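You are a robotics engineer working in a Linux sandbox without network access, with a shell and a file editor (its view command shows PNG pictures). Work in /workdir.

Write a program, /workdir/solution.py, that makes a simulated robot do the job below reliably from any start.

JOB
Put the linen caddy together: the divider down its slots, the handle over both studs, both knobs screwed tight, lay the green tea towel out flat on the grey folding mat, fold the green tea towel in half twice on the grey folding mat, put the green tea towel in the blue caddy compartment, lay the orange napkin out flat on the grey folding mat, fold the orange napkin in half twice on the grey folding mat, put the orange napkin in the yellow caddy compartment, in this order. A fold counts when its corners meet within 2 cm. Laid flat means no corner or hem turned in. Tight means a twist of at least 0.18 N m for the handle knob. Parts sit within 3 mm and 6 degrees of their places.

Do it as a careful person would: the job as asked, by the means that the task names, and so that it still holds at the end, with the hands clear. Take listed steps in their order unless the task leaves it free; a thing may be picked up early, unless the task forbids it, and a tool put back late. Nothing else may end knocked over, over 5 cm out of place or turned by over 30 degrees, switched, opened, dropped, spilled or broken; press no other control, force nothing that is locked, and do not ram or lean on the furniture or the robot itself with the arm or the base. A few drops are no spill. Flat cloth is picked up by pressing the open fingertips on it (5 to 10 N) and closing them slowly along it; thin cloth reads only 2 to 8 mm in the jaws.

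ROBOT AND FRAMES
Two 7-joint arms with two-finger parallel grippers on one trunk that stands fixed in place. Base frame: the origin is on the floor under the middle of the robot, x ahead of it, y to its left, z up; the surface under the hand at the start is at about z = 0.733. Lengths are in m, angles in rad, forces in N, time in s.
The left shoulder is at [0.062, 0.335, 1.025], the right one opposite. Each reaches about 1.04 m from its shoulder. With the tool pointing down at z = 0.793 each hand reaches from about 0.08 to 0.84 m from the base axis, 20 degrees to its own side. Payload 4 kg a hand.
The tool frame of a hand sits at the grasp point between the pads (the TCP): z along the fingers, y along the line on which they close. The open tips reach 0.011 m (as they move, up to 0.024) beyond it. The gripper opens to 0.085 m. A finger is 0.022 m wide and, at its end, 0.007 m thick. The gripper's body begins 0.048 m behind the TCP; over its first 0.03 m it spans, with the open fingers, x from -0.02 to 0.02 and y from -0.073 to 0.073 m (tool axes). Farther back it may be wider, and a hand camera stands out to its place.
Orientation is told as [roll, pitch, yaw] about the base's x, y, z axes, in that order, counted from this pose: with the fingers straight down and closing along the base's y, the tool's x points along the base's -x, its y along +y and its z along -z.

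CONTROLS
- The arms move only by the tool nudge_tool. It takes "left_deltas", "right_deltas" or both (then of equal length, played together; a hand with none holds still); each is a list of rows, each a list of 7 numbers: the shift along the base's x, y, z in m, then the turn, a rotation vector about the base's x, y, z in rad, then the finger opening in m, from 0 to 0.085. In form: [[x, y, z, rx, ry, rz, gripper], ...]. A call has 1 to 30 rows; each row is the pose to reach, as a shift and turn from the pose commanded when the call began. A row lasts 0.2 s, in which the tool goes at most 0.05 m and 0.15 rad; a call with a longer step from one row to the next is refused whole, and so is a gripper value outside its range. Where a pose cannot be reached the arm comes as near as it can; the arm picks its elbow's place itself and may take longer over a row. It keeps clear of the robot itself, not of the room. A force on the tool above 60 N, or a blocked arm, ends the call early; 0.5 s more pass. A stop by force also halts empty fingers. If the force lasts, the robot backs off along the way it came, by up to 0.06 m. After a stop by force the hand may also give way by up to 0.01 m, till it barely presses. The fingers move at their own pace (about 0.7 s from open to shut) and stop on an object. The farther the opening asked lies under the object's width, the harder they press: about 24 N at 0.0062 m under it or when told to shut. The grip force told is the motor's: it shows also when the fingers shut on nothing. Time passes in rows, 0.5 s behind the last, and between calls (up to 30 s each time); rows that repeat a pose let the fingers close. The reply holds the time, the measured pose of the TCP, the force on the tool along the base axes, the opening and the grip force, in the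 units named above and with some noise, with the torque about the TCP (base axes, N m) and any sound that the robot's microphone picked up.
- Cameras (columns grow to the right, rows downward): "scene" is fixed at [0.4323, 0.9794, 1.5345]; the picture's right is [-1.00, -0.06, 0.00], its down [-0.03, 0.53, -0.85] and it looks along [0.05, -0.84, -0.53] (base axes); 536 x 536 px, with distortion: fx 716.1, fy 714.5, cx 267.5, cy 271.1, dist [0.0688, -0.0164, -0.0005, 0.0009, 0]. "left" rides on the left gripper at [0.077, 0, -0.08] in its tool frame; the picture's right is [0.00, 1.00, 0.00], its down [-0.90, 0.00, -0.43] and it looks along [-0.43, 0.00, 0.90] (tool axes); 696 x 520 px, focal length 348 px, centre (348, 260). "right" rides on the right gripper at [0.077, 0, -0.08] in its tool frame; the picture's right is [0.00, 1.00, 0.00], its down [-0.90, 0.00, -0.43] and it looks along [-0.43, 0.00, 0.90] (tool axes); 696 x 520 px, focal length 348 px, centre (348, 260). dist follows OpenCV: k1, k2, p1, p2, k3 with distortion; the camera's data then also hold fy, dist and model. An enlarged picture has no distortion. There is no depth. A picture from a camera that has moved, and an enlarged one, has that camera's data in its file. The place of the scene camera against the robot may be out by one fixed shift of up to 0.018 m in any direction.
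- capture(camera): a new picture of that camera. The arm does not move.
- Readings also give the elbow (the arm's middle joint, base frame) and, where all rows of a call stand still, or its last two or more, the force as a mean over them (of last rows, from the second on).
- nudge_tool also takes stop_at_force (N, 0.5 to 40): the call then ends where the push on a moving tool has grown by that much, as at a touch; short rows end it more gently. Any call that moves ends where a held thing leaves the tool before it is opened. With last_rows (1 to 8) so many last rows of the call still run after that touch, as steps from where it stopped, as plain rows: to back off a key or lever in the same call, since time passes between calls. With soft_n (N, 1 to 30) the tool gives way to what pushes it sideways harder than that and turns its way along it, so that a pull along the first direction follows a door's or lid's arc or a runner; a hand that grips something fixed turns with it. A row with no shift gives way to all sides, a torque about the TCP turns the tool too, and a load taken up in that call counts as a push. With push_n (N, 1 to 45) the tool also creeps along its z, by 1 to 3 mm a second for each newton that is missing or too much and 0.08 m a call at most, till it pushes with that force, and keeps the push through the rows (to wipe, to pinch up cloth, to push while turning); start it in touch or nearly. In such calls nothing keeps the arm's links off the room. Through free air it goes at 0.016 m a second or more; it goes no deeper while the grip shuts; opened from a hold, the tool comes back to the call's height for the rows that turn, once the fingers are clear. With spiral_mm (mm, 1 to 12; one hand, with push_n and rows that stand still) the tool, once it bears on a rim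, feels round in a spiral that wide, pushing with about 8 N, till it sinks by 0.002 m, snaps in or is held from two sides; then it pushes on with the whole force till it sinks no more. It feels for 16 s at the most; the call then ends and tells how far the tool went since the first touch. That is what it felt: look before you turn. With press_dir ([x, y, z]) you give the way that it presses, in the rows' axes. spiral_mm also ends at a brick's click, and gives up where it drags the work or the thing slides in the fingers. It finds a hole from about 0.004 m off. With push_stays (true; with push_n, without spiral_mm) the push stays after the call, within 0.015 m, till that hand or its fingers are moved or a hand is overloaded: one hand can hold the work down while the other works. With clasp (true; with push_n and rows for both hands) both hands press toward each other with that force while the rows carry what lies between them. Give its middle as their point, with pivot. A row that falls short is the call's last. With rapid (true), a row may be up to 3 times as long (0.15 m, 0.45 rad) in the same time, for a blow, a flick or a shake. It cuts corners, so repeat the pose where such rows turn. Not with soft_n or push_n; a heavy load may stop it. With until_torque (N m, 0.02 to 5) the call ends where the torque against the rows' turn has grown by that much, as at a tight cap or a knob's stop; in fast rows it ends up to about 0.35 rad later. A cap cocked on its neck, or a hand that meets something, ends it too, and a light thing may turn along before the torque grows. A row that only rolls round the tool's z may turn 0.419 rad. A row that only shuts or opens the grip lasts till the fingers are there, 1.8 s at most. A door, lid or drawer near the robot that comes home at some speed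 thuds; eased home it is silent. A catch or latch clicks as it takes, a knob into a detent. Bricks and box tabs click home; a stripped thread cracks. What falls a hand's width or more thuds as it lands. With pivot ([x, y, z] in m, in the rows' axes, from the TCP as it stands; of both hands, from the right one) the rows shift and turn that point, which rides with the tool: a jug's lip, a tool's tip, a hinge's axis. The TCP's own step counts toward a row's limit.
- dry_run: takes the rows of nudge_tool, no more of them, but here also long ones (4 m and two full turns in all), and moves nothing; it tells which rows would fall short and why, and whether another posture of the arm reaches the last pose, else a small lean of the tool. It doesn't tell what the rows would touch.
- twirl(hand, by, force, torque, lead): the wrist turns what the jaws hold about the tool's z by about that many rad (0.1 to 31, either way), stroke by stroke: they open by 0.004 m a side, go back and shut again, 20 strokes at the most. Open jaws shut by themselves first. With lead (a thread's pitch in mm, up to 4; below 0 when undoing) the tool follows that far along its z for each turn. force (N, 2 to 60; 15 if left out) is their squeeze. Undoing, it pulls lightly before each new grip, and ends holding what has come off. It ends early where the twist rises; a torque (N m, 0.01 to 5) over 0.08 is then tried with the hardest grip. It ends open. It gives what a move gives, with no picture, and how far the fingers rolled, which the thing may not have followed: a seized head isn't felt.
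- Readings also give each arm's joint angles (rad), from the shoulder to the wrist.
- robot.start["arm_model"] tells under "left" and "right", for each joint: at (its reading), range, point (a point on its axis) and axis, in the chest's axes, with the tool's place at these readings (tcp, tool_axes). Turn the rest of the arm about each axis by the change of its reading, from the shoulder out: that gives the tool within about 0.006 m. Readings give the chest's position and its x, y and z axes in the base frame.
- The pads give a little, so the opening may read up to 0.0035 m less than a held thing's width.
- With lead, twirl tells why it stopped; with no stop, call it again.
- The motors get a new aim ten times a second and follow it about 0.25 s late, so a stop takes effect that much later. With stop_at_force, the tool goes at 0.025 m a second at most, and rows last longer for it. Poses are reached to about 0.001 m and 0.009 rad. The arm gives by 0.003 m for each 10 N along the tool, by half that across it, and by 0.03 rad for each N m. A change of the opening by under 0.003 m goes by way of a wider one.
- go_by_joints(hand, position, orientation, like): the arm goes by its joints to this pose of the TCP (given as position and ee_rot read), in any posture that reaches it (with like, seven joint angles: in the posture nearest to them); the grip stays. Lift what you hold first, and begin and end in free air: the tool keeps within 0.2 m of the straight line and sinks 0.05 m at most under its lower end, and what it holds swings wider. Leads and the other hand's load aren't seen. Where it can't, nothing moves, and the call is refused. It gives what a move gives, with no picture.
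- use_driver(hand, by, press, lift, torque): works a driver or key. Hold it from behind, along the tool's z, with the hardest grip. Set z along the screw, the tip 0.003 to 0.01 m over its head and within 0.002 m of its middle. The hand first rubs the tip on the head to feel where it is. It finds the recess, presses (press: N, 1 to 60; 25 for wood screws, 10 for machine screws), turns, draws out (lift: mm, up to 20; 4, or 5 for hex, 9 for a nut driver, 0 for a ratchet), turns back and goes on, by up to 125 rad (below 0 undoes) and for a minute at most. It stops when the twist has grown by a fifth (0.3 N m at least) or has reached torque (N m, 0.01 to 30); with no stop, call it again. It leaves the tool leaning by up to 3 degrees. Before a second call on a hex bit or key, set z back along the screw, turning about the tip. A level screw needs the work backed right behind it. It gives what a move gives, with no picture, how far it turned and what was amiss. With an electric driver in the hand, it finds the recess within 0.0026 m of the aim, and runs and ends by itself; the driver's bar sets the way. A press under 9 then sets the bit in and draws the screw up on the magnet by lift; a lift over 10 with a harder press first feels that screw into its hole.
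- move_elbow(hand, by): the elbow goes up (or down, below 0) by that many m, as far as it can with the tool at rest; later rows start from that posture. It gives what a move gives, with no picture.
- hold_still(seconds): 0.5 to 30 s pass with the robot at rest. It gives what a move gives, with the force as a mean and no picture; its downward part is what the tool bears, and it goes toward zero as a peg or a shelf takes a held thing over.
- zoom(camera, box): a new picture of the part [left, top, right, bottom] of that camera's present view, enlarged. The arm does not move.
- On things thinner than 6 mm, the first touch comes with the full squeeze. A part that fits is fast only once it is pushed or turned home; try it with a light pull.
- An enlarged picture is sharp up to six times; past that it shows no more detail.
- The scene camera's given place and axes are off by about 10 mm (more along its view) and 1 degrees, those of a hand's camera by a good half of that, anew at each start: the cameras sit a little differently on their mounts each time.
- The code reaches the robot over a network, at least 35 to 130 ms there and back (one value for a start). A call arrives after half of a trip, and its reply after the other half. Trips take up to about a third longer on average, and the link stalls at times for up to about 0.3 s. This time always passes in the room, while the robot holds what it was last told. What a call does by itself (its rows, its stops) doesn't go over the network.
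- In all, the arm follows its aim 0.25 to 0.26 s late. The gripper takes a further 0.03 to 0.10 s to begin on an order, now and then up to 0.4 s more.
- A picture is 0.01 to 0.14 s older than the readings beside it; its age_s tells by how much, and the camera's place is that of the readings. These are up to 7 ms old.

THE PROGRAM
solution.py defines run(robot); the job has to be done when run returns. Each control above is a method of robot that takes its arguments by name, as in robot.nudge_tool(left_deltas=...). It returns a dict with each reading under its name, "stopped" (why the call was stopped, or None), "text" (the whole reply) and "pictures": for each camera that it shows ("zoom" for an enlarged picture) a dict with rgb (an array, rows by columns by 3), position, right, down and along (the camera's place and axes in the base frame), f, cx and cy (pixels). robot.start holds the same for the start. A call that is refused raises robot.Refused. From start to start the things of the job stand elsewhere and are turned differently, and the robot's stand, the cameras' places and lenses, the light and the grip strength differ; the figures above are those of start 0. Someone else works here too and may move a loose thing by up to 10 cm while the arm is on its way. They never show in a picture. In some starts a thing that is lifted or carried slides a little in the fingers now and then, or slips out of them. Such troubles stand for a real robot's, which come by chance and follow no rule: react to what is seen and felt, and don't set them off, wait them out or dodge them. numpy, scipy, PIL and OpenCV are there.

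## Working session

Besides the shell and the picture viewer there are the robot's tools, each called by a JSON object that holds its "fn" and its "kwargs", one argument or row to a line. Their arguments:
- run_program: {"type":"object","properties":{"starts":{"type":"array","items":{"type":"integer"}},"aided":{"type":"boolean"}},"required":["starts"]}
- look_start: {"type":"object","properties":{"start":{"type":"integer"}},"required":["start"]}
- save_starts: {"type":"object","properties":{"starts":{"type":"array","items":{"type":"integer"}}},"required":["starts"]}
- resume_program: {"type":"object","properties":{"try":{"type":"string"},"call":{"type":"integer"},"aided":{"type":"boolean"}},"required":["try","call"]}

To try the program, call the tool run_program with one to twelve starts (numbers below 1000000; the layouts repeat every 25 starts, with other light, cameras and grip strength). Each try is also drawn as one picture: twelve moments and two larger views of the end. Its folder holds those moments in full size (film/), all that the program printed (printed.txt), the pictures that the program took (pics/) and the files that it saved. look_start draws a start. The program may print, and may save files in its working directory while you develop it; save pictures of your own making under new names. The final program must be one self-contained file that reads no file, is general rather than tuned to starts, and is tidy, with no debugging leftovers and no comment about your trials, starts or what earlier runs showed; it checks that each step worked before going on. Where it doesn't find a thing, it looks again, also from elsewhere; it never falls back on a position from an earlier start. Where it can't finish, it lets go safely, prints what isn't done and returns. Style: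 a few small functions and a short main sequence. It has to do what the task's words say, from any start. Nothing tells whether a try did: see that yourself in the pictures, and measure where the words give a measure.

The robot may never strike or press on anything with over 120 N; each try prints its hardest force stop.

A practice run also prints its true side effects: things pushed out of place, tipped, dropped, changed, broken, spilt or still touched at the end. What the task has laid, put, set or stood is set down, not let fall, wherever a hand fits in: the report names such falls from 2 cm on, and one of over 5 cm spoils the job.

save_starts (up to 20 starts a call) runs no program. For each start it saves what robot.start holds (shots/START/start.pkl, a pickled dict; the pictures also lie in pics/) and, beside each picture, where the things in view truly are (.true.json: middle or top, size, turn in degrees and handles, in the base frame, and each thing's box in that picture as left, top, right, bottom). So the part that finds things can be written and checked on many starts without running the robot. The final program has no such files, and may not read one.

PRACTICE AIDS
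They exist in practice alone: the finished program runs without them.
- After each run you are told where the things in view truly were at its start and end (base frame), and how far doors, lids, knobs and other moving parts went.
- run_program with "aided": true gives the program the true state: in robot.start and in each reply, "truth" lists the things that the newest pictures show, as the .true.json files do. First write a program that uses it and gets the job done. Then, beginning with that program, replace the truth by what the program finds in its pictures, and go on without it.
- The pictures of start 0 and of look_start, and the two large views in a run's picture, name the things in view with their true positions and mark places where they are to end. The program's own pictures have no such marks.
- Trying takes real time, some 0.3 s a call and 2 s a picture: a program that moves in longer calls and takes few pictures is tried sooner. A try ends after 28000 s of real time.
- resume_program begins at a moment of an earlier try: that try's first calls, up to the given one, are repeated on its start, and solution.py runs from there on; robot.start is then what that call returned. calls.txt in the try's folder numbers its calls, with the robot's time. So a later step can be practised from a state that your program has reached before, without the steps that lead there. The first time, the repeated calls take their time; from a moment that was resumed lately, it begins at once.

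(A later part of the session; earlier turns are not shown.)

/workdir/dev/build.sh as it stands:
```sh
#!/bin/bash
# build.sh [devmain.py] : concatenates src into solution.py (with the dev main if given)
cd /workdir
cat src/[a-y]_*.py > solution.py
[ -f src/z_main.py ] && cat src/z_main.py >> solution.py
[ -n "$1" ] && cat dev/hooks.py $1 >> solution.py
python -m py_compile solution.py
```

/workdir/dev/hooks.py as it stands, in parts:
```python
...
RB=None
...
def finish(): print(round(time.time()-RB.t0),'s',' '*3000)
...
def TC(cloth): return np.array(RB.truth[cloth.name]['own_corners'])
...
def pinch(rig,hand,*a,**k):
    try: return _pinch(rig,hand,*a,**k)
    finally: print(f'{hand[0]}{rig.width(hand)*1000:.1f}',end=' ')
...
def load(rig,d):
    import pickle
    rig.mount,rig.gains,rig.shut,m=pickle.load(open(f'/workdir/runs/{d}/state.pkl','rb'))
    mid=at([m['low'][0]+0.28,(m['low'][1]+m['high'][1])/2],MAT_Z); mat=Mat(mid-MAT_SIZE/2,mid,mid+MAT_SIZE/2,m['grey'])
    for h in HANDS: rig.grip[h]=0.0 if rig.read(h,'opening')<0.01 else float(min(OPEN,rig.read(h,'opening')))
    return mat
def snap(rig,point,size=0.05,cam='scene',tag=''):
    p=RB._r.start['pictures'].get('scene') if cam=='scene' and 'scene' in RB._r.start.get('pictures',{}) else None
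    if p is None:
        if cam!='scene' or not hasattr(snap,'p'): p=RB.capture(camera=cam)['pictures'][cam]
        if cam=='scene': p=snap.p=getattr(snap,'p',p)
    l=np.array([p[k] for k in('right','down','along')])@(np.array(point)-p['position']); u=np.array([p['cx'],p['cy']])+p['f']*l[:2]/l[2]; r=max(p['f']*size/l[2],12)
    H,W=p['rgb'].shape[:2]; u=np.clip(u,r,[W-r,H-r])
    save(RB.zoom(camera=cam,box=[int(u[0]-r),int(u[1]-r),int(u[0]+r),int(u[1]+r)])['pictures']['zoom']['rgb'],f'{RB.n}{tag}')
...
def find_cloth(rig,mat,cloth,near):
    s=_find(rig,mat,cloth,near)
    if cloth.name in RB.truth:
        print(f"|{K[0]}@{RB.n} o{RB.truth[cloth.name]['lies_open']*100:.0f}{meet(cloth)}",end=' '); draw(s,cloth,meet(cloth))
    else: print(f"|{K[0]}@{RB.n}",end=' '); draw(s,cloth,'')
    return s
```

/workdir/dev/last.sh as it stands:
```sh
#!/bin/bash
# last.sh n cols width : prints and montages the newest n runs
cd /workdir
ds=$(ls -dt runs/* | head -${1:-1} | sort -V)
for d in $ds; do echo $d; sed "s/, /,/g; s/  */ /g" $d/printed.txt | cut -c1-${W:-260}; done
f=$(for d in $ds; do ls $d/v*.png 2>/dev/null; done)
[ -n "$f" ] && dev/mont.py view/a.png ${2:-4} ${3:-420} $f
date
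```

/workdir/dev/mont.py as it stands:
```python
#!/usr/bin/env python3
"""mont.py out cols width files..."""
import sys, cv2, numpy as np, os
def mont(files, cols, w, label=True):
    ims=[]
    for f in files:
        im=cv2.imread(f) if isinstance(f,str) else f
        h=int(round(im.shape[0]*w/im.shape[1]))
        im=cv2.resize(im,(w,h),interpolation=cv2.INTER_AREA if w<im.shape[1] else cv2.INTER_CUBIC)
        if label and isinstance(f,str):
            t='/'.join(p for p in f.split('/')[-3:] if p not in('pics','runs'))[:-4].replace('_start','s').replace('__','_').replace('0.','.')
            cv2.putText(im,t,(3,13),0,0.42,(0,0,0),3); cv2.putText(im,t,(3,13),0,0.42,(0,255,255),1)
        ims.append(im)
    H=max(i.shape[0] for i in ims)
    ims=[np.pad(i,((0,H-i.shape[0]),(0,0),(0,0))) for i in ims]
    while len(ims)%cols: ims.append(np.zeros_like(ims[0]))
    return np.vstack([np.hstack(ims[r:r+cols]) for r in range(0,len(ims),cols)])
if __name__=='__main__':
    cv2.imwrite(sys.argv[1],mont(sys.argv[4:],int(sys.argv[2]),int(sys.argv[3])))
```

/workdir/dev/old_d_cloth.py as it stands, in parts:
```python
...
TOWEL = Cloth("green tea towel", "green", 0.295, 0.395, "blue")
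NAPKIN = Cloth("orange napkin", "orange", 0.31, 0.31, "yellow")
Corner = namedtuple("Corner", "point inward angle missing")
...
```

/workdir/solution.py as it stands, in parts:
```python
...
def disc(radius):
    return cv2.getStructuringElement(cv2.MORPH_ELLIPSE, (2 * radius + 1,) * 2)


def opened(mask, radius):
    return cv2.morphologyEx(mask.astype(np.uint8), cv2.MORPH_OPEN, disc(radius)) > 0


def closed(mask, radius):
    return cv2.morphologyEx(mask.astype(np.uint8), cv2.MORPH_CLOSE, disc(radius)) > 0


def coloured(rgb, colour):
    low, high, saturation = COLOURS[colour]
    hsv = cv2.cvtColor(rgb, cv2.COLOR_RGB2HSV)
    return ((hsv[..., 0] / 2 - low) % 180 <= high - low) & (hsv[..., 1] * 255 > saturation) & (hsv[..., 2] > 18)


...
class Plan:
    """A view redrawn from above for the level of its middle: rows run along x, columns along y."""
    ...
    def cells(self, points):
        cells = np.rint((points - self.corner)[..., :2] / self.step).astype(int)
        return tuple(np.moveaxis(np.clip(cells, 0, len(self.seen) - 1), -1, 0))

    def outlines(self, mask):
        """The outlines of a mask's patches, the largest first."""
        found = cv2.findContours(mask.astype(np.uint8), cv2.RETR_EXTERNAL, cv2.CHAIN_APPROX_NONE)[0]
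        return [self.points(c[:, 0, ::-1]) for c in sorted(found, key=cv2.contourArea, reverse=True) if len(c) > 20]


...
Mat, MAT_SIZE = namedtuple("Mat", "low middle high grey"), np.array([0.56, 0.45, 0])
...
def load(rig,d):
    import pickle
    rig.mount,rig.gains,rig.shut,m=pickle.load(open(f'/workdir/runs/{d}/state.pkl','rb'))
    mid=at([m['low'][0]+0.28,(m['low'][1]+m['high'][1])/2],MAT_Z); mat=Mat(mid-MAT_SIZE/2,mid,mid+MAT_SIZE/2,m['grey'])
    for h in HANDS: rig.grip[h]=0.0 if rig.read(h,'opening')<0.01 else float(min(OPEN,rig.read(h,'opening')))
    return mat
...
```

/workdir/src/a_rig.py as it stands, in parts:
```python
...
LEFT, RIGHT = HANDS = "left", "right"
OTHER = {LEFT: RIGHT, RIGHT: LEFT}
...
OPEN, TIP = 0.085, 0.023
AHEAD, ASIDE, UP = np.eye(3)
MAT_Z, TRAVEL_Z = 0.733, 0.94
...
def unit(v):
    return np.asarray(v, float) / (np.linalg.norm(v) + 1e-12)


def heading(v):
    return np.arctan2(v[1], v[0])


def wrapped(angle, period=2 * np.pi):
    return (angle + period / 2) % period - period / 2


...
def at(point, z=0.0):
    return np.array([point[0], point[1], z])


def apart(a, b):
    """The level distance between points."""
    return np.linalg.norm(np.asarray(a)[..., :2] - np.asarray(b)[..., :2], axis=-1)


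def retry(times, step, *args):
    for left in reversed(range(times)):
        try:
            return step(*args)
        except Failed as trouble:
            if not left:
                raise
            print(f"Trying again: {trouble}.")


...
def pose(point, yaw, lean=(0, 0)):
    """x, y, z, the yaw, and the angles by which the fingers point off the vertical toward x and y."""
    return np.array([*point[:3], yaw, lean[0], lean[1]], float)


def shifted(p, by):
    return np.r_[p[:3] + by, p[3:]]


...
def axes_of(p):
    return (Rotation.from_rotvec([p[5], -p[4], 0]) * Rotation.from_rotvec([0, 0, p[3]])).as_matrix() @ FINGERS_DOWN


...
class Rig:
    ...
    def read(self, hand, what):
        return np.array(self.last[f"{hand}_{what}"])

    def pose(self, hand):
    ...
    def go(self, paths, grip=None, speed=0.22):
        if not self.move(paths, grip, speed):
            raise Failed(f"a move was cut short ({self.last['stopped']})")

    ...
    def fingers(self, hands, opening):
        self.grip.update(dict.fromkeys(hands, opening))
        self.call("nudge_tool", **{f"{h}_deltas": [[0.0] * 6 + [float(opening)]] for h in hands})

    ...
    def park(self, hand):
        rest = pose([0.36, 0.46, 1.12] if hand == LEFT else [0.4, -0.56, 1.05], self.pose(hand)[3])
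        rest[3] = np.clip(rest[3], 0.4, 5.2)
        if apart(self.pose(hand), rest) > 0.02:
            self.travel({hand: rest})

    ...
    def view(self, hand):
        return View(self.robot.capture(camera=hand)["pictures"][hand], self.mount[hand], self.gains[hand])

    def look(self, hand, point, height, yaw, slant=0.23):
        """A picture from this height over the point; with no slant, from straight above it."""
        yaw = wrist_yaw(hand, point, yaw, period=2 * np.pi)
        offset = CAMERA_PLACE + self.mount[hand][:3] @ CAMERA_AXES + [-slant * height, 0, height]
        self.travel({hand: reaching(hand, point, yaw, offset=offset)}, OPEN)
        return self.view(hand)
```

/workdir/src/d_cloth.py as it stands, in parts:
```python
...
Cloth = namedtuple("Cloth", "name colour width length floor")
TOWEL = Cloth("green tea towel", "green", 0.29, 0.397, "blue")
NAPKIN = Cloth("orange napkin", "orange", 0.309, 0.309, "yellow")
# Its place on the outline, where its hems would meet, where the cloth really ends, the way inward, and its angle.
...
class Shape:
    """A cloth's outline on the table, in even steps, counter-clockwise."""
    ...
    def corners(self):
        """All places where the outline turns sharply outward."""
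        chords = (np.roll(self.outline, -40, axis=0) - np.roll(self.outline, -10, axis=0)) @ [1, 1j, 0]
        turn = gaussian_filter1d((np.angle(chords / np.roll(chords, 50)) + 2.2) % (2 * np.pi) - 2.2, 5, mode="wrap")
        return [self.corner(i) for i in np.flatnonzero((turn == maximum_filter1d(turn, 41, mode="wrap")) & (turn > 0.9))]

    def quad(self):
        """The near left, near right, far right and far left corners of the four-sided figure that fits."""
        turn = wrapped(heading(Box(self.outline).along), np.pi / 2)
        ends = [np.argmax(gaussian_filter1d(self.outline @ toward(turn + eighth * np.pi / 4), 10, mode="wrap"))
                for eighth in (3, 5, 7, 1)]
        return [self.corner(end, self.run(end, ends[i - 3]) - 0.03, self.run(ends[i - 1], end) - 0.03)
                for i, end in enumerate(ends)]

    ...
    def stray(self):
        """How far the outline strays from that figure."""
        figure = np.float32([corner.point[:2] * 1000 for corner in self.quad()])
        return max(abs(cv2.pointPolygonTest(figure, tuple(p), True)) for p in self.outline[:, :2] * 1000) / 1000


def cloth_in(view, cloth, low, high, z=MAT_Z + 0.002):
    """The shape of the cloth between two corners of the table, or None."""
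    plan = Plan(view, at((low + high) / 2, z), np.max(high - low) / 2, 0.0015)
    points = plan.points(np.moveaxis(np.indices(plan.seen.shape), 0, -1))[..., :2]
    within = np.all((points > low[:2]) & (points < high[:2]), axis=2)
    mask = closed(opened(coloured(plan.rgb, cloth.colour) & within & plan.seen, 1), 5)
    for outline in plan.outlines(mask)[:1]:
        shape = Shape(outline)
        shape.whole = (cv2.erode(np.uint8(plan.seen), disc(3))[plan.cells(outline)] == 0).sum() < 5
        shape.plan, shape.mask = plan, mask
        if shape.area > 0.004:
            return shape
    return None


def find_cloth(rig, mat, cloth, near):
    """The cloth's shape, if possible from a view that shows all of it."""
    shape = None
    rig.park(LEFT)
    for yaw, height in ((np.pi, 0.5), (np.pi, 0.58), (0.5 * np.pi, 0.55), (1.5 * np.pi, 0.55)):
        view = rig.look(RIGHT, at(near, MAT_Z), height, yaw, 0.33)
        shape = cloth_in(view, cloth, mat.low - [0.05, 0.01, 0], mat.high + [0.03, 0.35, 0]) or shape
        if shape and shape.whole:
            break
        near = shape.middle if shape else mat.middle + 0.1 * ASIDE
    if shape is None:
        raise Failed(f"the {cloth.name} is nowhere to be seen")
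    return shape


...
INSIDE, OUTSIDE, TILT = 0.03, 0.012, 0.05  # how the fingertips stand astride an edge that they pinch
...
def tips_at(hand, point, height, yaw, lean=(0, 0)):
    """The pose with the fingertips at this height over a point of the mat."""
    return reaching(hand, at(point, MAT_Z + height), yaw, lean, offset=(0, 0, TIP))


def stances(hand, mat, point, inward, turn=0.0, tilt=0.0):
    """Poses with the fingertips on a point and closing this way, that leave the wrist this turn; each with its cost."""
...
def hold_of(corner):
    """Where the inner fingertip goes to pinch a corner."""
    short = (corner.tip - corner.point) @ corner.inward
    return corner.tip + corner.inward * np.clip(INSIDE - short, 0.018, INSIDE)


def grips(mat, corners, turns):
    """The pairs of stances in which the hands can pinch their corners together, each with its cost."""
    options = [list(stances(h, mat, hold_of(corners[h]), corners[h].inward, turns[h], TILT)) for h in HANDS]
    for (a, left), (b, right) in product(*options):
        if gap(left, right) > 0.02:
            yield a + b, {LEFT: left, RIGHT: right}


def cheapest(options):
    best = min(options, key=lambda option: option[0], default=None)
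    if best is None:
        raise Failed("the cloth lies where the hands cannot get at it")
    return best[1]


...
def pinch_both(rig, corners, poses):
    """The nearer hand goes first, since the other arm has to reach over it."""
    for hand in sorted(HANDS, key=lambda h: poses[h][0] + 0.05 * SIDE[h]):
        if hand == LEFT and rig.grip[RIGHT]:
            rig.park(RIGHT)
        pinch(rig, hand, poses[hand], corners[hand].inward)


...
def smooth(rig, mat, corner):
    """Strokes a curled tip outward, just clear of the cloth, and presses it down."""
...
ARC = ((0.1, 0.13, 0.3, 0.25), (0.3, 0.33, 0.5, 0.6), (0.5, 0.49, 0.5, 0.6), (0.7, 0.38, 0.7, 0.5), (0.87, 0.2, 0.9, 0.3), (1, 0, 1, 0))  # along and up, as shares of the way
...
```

```bash
cd /workdir
cat >> dev/hooks.py <<'EOF'
def auto(rig,run='042'):
    """loads the calibration of the try that this run resumes"""
    import glob,re
    p=list(RB.start['right_position']); t=RB.start['t']; best=None
    for f in glob.glob(f'/workdir/runs/{run}_start*/log.txt'):
        for l in open(f):
            m=re.match(r'\d+ t=([\d.]+).* R p(\[.*?\])',l)
            if m:
                e=abs(float(m.group(1))-t)*0.001+np.abs(np.array(eval(m.group(2)))-p).sum()
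                if best is None or e<best[0]: best=(e,f.split('/')[-2])
    return load(rig,best[1])
def tipsnap(rig,hand,tag='',size=0.04):
    p=rig.pose(hand); snap(rig,p[:3]+axes_of(p)[:,2]*TIP,size,hand,hand[0]+tag)
def ordered(cloth):
    T=TC(cloth); return [int(np.argmax(T@v)) for v in ([-1,1,0],[-1,-1,0],[1,-1,0],[1,1,0])]
def mm(v): return np.rint(np.asarray(v)*1000).astype(int).tolist()
EOF
cat > dev/m_r.py <<'EOF'
def fold_x(rig, mat, corners, goals, inside=0.03, side=0.016, short=0.022, height=0.009):
    poses, paths, ways = {}, {}, {}
    for h in HANDS:
        hem=unit(corners[OTHER[h]].point-corners[h].point); way=np.cross(UP,hem); way*=np.sign(way@(goals[h].point-corners[h].point))
        hem2=unit(goals[OTHER[h]].point-goals[h].point); way2=np.cross(UP,hem2); way2*=np.sign(way2@way)
        start=corners[h].point+way*inside+hem*side; end=goals[h].point-way2*short+hem2*side
        poses[h]=cheapest((c+abs(wrapped(p[3]-heading(hem))),p) for c,p in stances(h,mat,start,way,0,TILT)); ways[h]=way
        print(h[0],'lean',poses[h][4:].round(2),end=' ')
        paths[h]=[tips_at(h,start+(end-start)*a,height+u*apart(start,end),poses[h][3]) for a,u,_,_ in ARC]
    for h in HANDS:
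        pinch(rig,h,poses[h],ways[h],inside+OUTSIDE); tipsnap(rig,h,'pinch')
    rig.go({h:p[:3] for h,p in paths.items()},speed=0.11)
    for h in HANDS: tipsnap(rig,h,'top')
    rig.go({h:p[3:] for h,p in paths.items()},speed=0.11)
    for h in HANDS: tipsnap(rig,h,'end')
    rig.fingers(HANDS,0.045)
    for h in HANDS: tipsnap(rig,h,'open')
    rig.go({hand: shifted(rig.pose(hand), 0.06*UP) for hand in HANDS})
def report(cloth,T0,o):
    T=TC(cloth)[o]; print('top-bot',mm(T[3]-T[0]),mm(T[2]-T[1]),'botmove',mm(T[0]-T0[0]),mm(T[1]-T0[1]))
def run(robot):
    rig=start(robot)
    try:
        mat=auto(rig); rig.view(RIGHT)
        cloth=max((TOWEL,NAPKIN),key=lambda c:RB.truth.get(c.name,{}).get('lies_open',0))
        shape=find_cloth(rig,mat,cloth,np.array(RB.truth[cloth.name]['centre'])); o=ordered(cloth); T0=TC(cloth)[o]
        near_l, near_r, far_r, far_l = q = shape.quad(); print('seen',[mm(t-c.point) for t,c in zip(T0,q)])
        rig.park(RIGHT)
        fold_x(rig,mat,{LEFT: far_l, RIGHT: far_r}, {LEFT: near_l, RIGHT: near_r})
        shape=find_cloth(rig,mat,cloth,shape.middle-AHEAD*0.09); report(cloth,T0,o)
        for corner in shape.quad()[:2]: smooth(rig, mat, corner)
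        shape=find_cloth(rig,mat,cloth,shape.middle); report(cloth,T0,o)
    except Exception: traceback.print_exc(file=sys.stdout,limit=-3)
    finish()
EOF
dev/build.sh dev/m_r.py
```

```text
(no output)
```

{"fn": "resume_program", "kwargs": {
  "try": "042_start11",
  "call": 205,
  "aided": true
}}

```text
start 11: the program ran to its end; ended at 519 s after 49 calls; force stops 0; side effects: none; picture: runs/043_start11/film.png
truly, at the start (base frame, m): caddy divider middle [0.327, -0.205, 0.761], turned 87.0 degrees; caddy handle middle [0.584, -0.222, 0.741], turned 6.0 degrees; handle knob middle [0.362, -0.456, 0.744], turned 138.0 degrees; handle knob middle [0.505, -0.376, 0.744], turned 36.0 degrees; green tea towel middle [0.294, 0.027, 0.747], its own corners [[0.287, 0.116, 0.731], [0.251, 0.057, 0.733], [0.389, -0.057, 0.734], [0.313, 0.005, 0.781]], 26% lying open; grey folding mat top [0.5, -0.285, 0.733], turned -90.0 degrees; blue caddy compartment top [0.378, -0.645, 0.736], turned -90.0 degrees; orange napkin middle [0.58, 0.085, 0.746], its own corners [[0.623, 0.095, 0.732], [0.668, 0.046, 0.734], [0.582, -0.029, 0.731], [0.518, 0.2, 0.732]], 31% lying open; yellow caddy compartment top [0.621, -0.645, 0.736], turned -90.0 degrees; linen caddy middle [0.49, -0.645, 0.805], turned -90.0 degrees; fountain tower middle [0.44, 0.278, 0.797], turned -90.0 degrees; fountain auger middle [0.535, 0.297, 0.819], turned -90.0 degrees; small tier middle [0.325, 0.293, 0.743], turned -90.0 degrees
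truly, at the end (base frame, m): caddy divider middle [0.51, -0.646, 0.764], turned 90.0 degrees; caddy handle middle [0.51, -0.645, 0.858], turned 90.0 degrees; handle knob middle [0.51, -0.762, 0.883], turned 138.0 degrees; handle knob middle [0.51, -0.528, 0.883], turned 36.0 degrees; green tea towel middle [0.396, -0.229, 0.736], its own corners [[0.311, -0.078, 0.75], [0.364, -0.35, 0.755], [0.287, -0.364, 0.734], [0.311, -0.074, 0.734]], 49% lying open; grey folding mat top [0.5, -0.285, 0.733], turned -90.0 degrees; blue caddy compartment top [0.378, -0.644, 0.736], turned -90.0 degrees; orange napkin middle [0.58, 0.084, 0.745], its own corners [[0.625, 0.094, 0.731], [0.668, 0.046, 0.732], [0.583, -0.028, 0.731], [0.517, 0.2, 0.732]], 31% lying open; yellow caddy compartment top [0.621, -0.645, 0.736], turned -90.0 degrees; fountain base middle [0.44, 0.533, 0.772], turned -90.0 degrees; fountain tower middle [0.44, 0.278, 0.797], turned -90.0 degrees; fountain crown middle [0.3, 0.398, 0.742], turned -90.0 degrees; tier spacer middle [0.29, 0.492, 0.738], turned -90.0 degrees; medium tier middle [0.425, 0.383, 0.743], turned -90.0 degrees; fountain auger middle [0.535, 0.297, 0.819], turned -90.0 degrees; tier spacer middle [0.29, 0.572, 0.738], turned -90.0 degrees
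```

```bash
cd /workdir && W=600 dev/last.sh 1 4 400
```

```text
runs/043_start11
|0@3 o98 seen [[-4,13,0],[-11,4,-1],[-2,2,12],[0,5,2]]
l lean [-0.05 -0.4 ] r lean [-0.05 -0. ] l2.4 r2.7 |9@35 o49 top-bot [23,-5,17] [56,13,34] botmove [4,-1,0] [-14,2,0]
|10@49 o49 top-bot [0,-4,16] [77,14,21] botmove [1,5,-1] [-16,5,0]
65 s 
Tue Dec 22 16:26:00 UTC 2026
```

View /workdir/view/a.png

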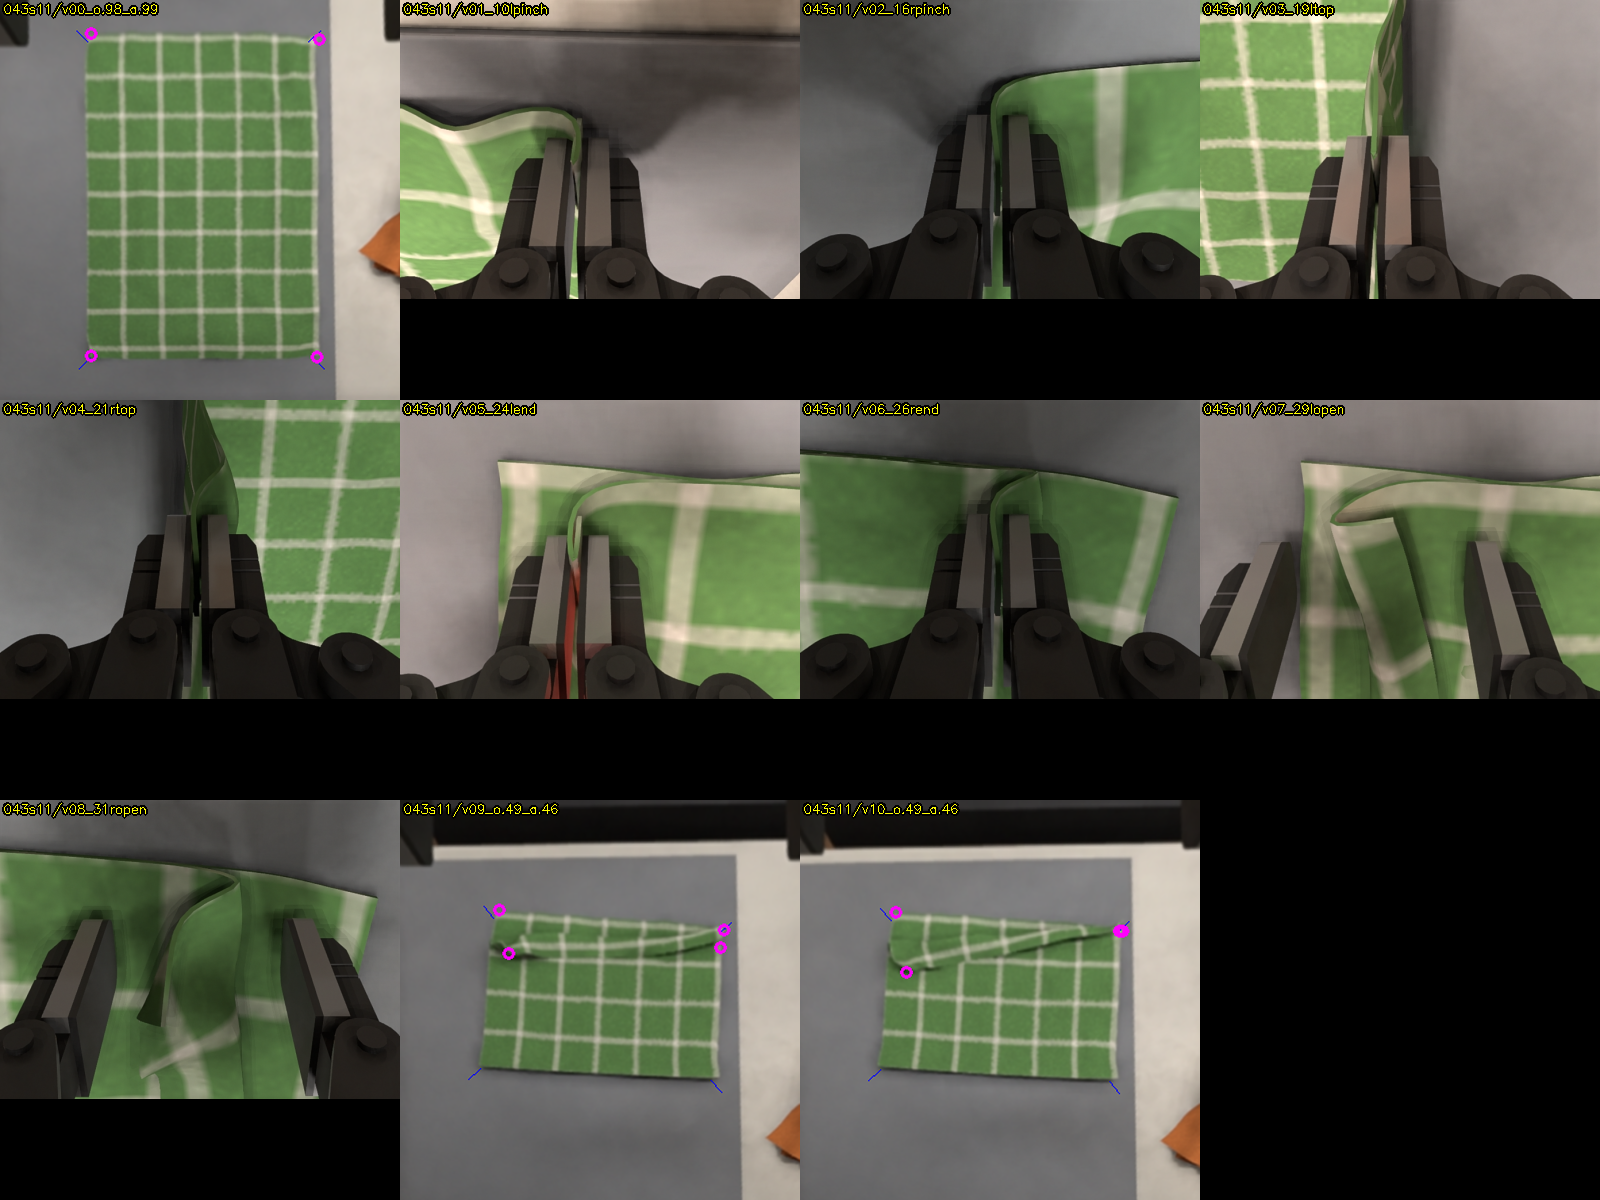

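```bash
cd /workdir && cat > dev/m_r.py <<'EOF'
def held(rig,cloth,h):
    p=rig.pose(h); A=axes_of(p); tip=p[:3]+A[:,2]*TIP; T=TC(cloth); return mm((T[np.argmin(np.linalg.norm(T-tip,axis=1))]-tip)@A)
def fold_b(rig, mat, cloth, corners, goals, T0, o, arc, height=0.009):
    turns = {h: wrapped(heading(-goals[h].inward) - heading(corners[h].inward)) for h in HANDS}
    poses, paths = cheapest(grips(mat, corners, turns)), {}
    pinch_both(rig, corners, poses)
    for h in HANDS: tipsnap(rig,h,'pinch'); print(held(rig,cloth,h),end=' ')
    for hand in HANDS:
        start = hold_of(corners[hand])
        way = goals[hand].point + goals[hand].inward * (apart(start, corners[hand].point) - 0.006) - start
        paths[hand] = [tips_at(hand, start + way * along, height + up * np.linalg.norm(way), poses[hand][3] + turns[hand] * turn) for along, up, turn in arc]
    for k in range(len(arc)):
        rig.go({h:p[k] for h,p in paths.items()},speed=0.11); T=TC(cloth)[o]; print(mm((T[0]-T0[0])[:2]),mm((T[1]-T0[1])[:2]),end=';')
        if k==2: print([held(rig,cloth,h) for h in HANDS])
    for h in HANDS: tipsnap(rig,h,'end')
    rig.fingers(HANDS,0.045)
    for h in HANDS: tipsnap(rig,h,'open')
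    rig.go({hand: shifted(rig.pose(hand), 0.06*UP) for hand in HANDS})
def report(cloth,T0,o):
    T=TC(cloth)[o]; print('top-bot',mm(T[3]-T[0]),mm(T[2]-T[1]),'botmove',mm(T[0]-T0[0]),mm(T[1]-T0[1]))
def run(robot):
    rig=start(robot)
    try:
        mat=auto(rig); rig.view(RIGHT)
        cloth=max((TOWEL,NAPKIN),key=lambda c:RB.truth.get(c.name,{}).get('lies_open',0))
        shape=find_cloth(rig,mat,cloth,np.array(RB.truth[cloth.name]['centre'])); o=ordered(cloth); T0=TC(cloth)[o]
        near_l, near_r, far_r, far_l = q = [shape.corner(c.index) for c in shape.quad()]; print('seen',[mm(t-c.point) for t,c in zip(T0,q)],[mm(t-c.tip)[:2] for t,c in zip(T0,q)])
        rig.park(RIGHT)
        fold_b(rig,mat,cloth,{LEFT: far_l, RIGHT: far_r}, {LEFT: near_l, RIGHT: near_r},T0,o,((0.1,0.09,0.3),(0.3,0.27,0.5),(0.5,0.44,0.5),(0.7,0.3,0.6),(0.87,0.14,0.8),(1,0,1)))
        shape=find_cloth(rig,mat,cloth,shape.middle-AHEAD*0.09); report(cloth,T0,o)
        for corner in shape.quad()[:2]: smooth(rig, mat, shape.corner(corner.index))
        shape=find_cloth(rig,mat,cloth,shape.middle); report(cloth,T0,o)
        for k in (0,1): snap(rig,TC(cloth)[o[k]],0.05,RIGHT)
    except Exception: traceback.print_exc(file=sys.stdout,limit=-3)
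    finish()
EOF
sed -i 's/    return load(rig,best\[1\])/    print(best[1]); return load(rig,best[1])/' dev/hooks.py
dev/build.sh dev/m_r.py
```

```text
(no output)
```

{"fn": "resume_program", "kwargs": {
  "try": "042_start11",
  "call": 205,
  "aided": true
}}

```text
start 11: the program ran to its end; ended at 520 s after 53 calls; force stops 0; side effects: none; picture: runs/044_start11/film.png
truly, at the start (base frame, m): caddy divider middle [0.327, -0.205, 0.761], turned 87.0 degrees; caddy handle middle [0.584, -0.222, 0.741], turned 6.0 degrees; handle knob middle [0.362, -0.456, 0.744], turned 138.0 degrees; handle knob middle [0.505, -0.376, 0.744], turned 36.0 degrees; green tea towel middle [0.294, 0.027, 0.747], its own corners [[0.287, 0.116, 0.731], [0.251, 0.057, 0.733], [0.389, -0.057, 0.734], [0.313, 0.005, 0.781]], 26% lying open; grey folding mat top [0.5, -0.285, 0.733], turned -90.0 degrees; blue caddy compartment top [0.378, -0.645, 0.736], turned -90.0 degrees; orange napkin middle [0.58, 0.085, 0.746], its own corners [[0.623, 0.095, 0.732], [0.668, 0.046, 0.734], [0.582, -0.029, 0.731], [0.518, 0.2, 0.732]], 31% lying open; yellow caddy compartment top [0.621, -0.645, 0.736], turned -90.0 degrees; linen caddy middle [0.49, -0.645, 0.805], turned -90.0 degrees; fountain tower middle [0.44, 0.278, 0.797], turned -90.0 degrees; fountain auger middle [0.535, 0.297, 0.819], turned -90.0 degrees; small tier middle [0.325, 0.293, 0.743], turned -90.0 degrees
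truly, at the end (base frame, m): caddy divider middle [0.51, -0.646, 0.764], turned 90.0 degrees; caddy handle middle [0.51, -0.645, 0.858], turned 90.0 degrees; handle knob middle [0.51, -0.762, 0.883], turned 138.0 degrees; handle knob middle [0.51, -0.528, 0.883], turned 36.0 degrees; green tea towel middle [0.411, -0.235, 0.736], its own corners [[0.324, -0.098, 0.741], [0.318, -0.372, 0.736], [0.289, -0.368, 0.734], [0.313, -0.079, 0.735]], 53% lying open; grey folding mat top [0.5, -0.285, 0.733], turned -90.0 degrees; blue caddy compartment top [0.378, -0.644, 0.736], turned -90.0 degrees; orange napkin middle [0.58, 0.084, 0.745], its own corners [[0.625, 0.094, 0.731], [0.668, 0.046, 0.732], [0.583, -0.028, 0.731], [0.517, 0.2, 0.732]], 31% lying open; yellow caddy compartment top [0.621, -0.645, 0.736], turned -90.0 degrees; fountain base middle [0.44, 0.533, 0.772], turned -90.0 degrees; fountain tower middle [0.44, 0.278, 0.797], turned -90.0 degrees; fountain crown middle [0.3, 0.398, 0.742], turned -90.0 degrees; tier spacer middle [0.29, 0.492, 0.738], turned -90.0 degrees; medium tier middle [0.425, 0.383, 0.743], turned -90.0 degrees; fountain auger middle [0.535, 0.297, 0.819], turned -90.0 degrees; tier spacer middle [0.29, 0.572, 0.738], turned -90.0 degrees
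```

```bash
cd /workdir && W=600 dev/last.sh 1 4 400
```

```text
runs/044_start11
042_start11
|0@3 o98 seen [[-9,17,0],[-12,4,-1],[-2,3,12],[0,3,2]] [[-8,16],[-14,2],[2,-1],[3,7]]
r1.5 l1.3 [2,0,-3] [1,0,-17] [4,-1] [4,0];[6,0] [0,1];[15,0] [-10,3];[[3,0,-3],[1,0,-18]]
[15,0] [-10,3];[15,0] [-10,3];[3,-1] [-14,1];|7@35 o52_m29,29 top-bot [13,-24,9] [29,-4,2] botmove [3,-1,0] [-14,1,0]
|8@49 o53_m23,29 top-bot [11,-19,6] [29,-4,2] botmove [3,0,0] [-14,1,0]
71 s 
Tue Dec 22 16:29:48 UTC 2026
```

View /workdir/view/a.png

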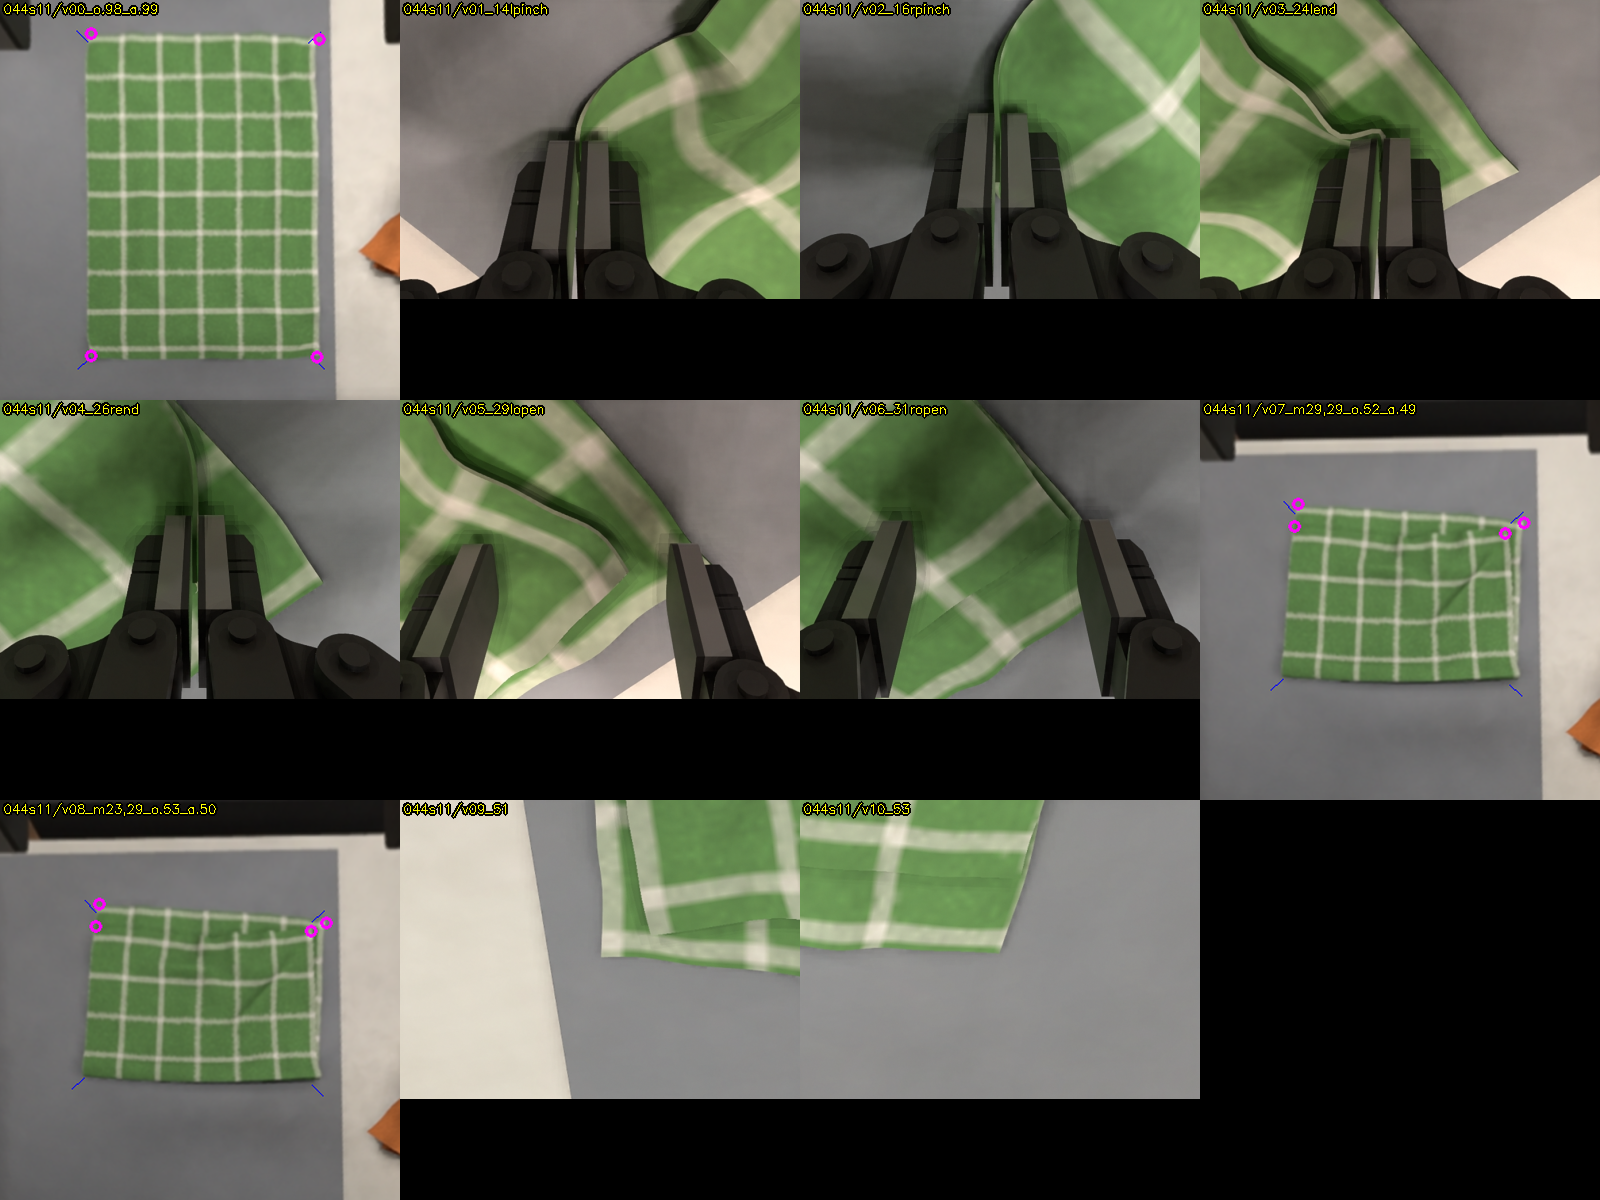

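```bash
cd /workdir
cat > /tmp/v.py <<'EOF'
import pickle,glob,numpy as np,cv2
tiles=[]
for f in sorted(glob.glob('runs/042_start*/s[0-9]*.pkl')):
    d=pickle.load(open(f,'rb')); t=d['truth']
    if t and t['lies_open']>0.975:
        T=np.array(t['own_corners']); print(f[5:],d['cloth'][1],np.linalg.norm(T-np.roll(T,1,0),axis=1).round(3))
        if len(tiles)<48:
          for c in T:
            r,k=np.rint((c-d['corner'])[:2]/d['step']).astype(int)
            im=cv2.resize(d['rgb'][r-25:r+26,k-25:k+26],None,fx=2.5,fy=2.5); cv2.circle(im,(63,63),2,(255,0,255),1); tiles.append(im)
tiles=tiles[:len(tiles)//12*12]
cv2.imwrite('view/a.png',np.vstack([np.hstack(tiles[i:i+12]) for i in range(0,len(tiles),12)])[...,::-1])
EOF
python /tmp/v.py
```

```text
042_start11/s07.pkl green [0.405 0.287 0.411 0.29 ]
042_start11/s17.pkl orange [0.3   0.309 0.313 0.309]
042_start13/s08.pkl green [0.391 0.286 0.408 0.265]
042_start13/s09.pkl green [0.404 0.285 0.407 0.277]
042_start13/s18.pkl orange [0.307 0.304 0.304 0.305]
042_start4/s07.pkl green [0.398 0.293 0.404 0.273]
042_start4/s08.pkl green [0.402 0.292 0.405 0.279]
042_start4/s09.pkl green [0.402 0.292 0.405 0.279]
042_start4/s10.pkl green [0.396 0.284 0.412 0.282]
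042_start4/s11.pkl green [0.407 0.284 0.412 0.289]
042_start4/s22.pkl orange [0.299 0.306 0.308 0.307]
042_start9/s04.pkl green [0.379 0.29  0.407 0.259]
042_start9/s05.pkl green [0.405 0.29  0.407 0.287]
042_start9/s06.pkl green [0.405 0.284 0.404 0.285]
```

View /workdir/view/a.png

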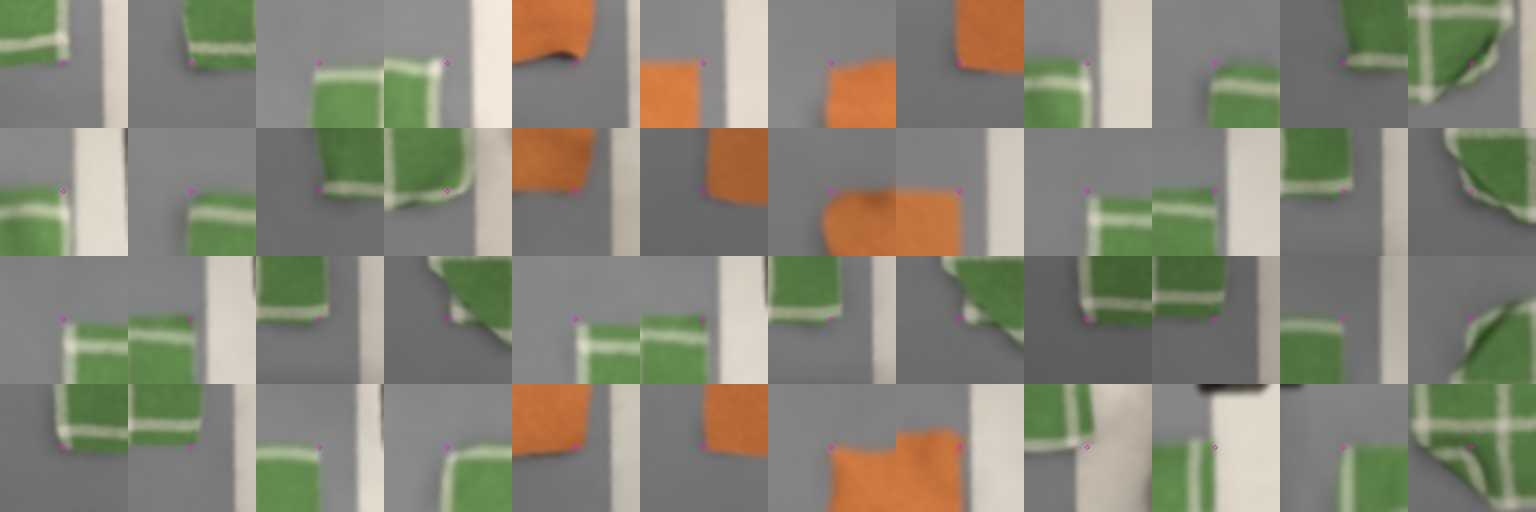

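```bash
cd /workdir && python - <<'EOF'
import re
s=open('src/d_cloth.py').read()
a=s.index('def cloth_in('); b=s.index('def find_cloth(')
s=s[:a]+'''def cloth_in(plan, cloth, mat, low, high):
    """The shape of the cloth between two corners of the table, or None. On the mat, its pale stripes count in."""
    points = plan.points(np.moveaxis(np.indices(plan.seen.shape), 0, -1))
    dyed = opened(coloured(plan.rgb, cloth.colour) & between(points, low, high) & plan.seen, 1)
    pale = (plan.rgb[..., :2].max(axis=2) > 1.09 * plan.rgb[..., 2]) & between(points, mat.low + 0.005, mat.high - 0.005)
    mask = closed(dyed | opened(pale & (cv2.dilate(np.uint8(dyed), disc(12)) > 0), 1), 5)
    for outline in plan.outlines(mask)[:1]:
        shape = Shape(outline)
        shape.whole = (cv2.erode(np.uint8(plan.seen), disc(3))[plan.cells(outline)] == 0).sum() < 5
        shape.plan, shape.mask = plan, mask
        if shape.area > 0.004:
            return shape
    return None


'''+s[b:]
s=s.replace('''    shape = None
    rig.park(LEFT)
''','''    shape, low, high = None, mat.low - [0.05, 0.01, 0], mat.high + [0.03, 0.35, 0]
    rig.park(LEFT)
''').replace('''        view = rig.look(RIGHT, at(near, MAT_Z), height, yaw, 0.33)
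        shape = cloth_in(view, cloth, mat.low - [0.05, 0.01, 0], mat.high + [0.03, 0.35, 0]) or shape
''','''        plan = Plan(rig.look(RIGHT, at(near, MAT_Z), height, yaw, 0.33), (low + high) / 2, 0.41, 0.0015)
        shape = cloth_in(plan, cloth, mat, low, high) or shape
''').replace('0.29, 0.397','0.29, 0.41').replace('0.309, 0.309','0.31, 0.31')
open('src/d_cloth.py','w').write(s)
s=open('src/a_rig.py').read()
s=s.replace('''def retry(''','''def between(points, low, high):
    return np.all((points > low)[..., :2] & (points < high)[..., :2], axis=-1)


def retry(''')
open('src/a_rig.py','w').write(s)
EOF
dev/build.sh; cat > dev/t_seg.py <<'EOF'
import sys; sys.path.insert(0,'/workdir')
from solution import *
import pickle,glob
mm=lambda v: np.rint(np.asarray(v)*1000).astype(int).tolist()
for f in sorted(glob.glob(sys.argv[1])):
    d=pickle.load(open(f,'rb')); t=d['truth']
    if t and t['lies_open']>0.975:
        m=pickle.load(open(f[:f.rindex('/')]+'/state.pkl','rb'))[3]; mat=Mat(**m)
        pl=Plan.__new__(Plan); pl.rgb=np.float32(d['rgb']); pl.corner=d['corner']; pl.step=d['step']; pl.seen=pl.rgb.max(2)>0
        cloth=TOWEL if d['cloth'][1]=='green' else NAPKIN
        s=cloth_in(pl,cloth,mat,mat.low-.05,mat.high+.3); T=np.array(t['own_corners']); T=T[[int(np.argmax(T@v)) for v in ([-1,1,0],[-1,-1,0],[1,-1,0],[1,1,0])]]
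        q=s.quad(); l=[s.corner(c.index) for c in q]
        print(f[14:-4],'%.3f %.0f'%(s.area/cloth.width/cloth.length,s.stray()*1000),'z',mm(T[:,2]-.734),'Q',*[mm((a-c.point)[:2]) for a,c in zip(T,q)],'L',*[mm((a-c.point)[:2]) for a,c in zip(T,l)],'T',*[mm((a-c.tip)[:2]) for a,c in zip(T,l)])
EOF
python dev/t_seg.py 'runs/042_start*/s[0-9]*.pkl' | sed 's/, /,/g'
```

```text
11/s07 1.024 5 z [1,0,13,3] Q [8,4] [1,8] [-4,4] [-3,-3] L [4,8] [1,7] [-4,5] [-3,-3] T [3,10] [-4,2] [0,1] [1,1]
11/s17 1.045 6 z [0,0,7,6] Q [5,1] [6,7] [-6,4] [1,-14] L [5,1] [6,5] [-7,6] [2,-13] T [3,3] [0,0] [-2,1] [7,-8]
13/s08 1.018 16 z [0,0,10,15] Q [4,-4] [-1,5] [-5,6] [-23,-24] L [3,-1] [-2,5] [-6,0] [-24,-23] T [0,1] [-6,1] [-3,-3] [-7,-7]
13/s09 1.030 9 z [0,0,9,13] Q [4,-7] [-2,4] [-6,5] [-11,-15] L [3,-6] [-3,3] [-6,0] [-10,-14] T [-1,-2] [-6,0] [-2,-4] [-2,-7]
13/s18 1.028 6 z [0,0,2,6] Q [3,-1] [5,6] [-9,-2] [-1,-14] L [4,-2] [6,4] [-9,-3] [-2,-16] T [1,0] [0,-2] [-6,-6] [5,-9]
4/s07 1.010 15 z [5,0,16,12] Q [3,-4] [-1,-3] [-19,17] [-2,-1] L [-2,-10] [-2,-2] [-20,18] [-4,-4] T [-7,-4] [-4,-4] [-4,1] [-1,-1]
4/s08 1.011 16 z [5,0,4,9] Q [3,-4] [-1,-3] [-16,12] [-2,-2] L [-1,-4] [-1,-1] [-16,10] [-3,-4] T [-2,-3] [-4,-4] [0,-5] [0,-2]
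4/s09 1.011 15 z [5,0,4,9] Q [3,-4] [-1,-4] [-16,11] [-2,-2] L [-1,-3] [-1,-4] [-16,9] [-4,-4] T [-2,-3] [-3,-6] [-1,-6] [-2,-2]
4/s10 1.021 14 z [0,0,10,0] Q [3,0] [12,12] [-6,4] [1,-8] L [2,-1] [13,8] [-6,5] [2,-8] T [-2,2] [1,-4] [0,-1] [5,-5]
4/s11 1.025 7 z [0,0,11,0] Q [3,0] [2,5] [-5,3] [1,-8] L [3,-1] [5,5] [-6,6] [2,-8] T [0,3] [-4,-3] [0,-1] [5,-5]
4/s22 1.043 6 z [8,5,3,11] Q [10,-6] [4,5] [-5,1] [-8,-10] L [11,-4] [2,-1] [-5,1] [-6,-11] T [8,-2] [2,-1] [-1,-3] [0,-5]
9/s04 1.009 22 z [4,0,16,8] Q [4,6] [2,6] [-35,36] [-1,-1] L [3,5] [0,5] [-32,37] [-3,0] T [3,5] [-3,1] [-12,16] [4,7]
9/s05 1.017 7 z [4,0,19,8] Q [4,6] [2,6] [-7,9] [1,-1] L [4,4] [0,4] [-8,8] [-1,0] T [3,5] [-3,1] [-1,2] [5,7]
9/s06 1.033 7 z [0,20,9,0] Q [6,0] [10,9] [-2,2] [-6,-10] L [1,2] [8,11] [-1,6] [-6,-10] T [-1,4] [6,9] [2,2] [1,-3]
```

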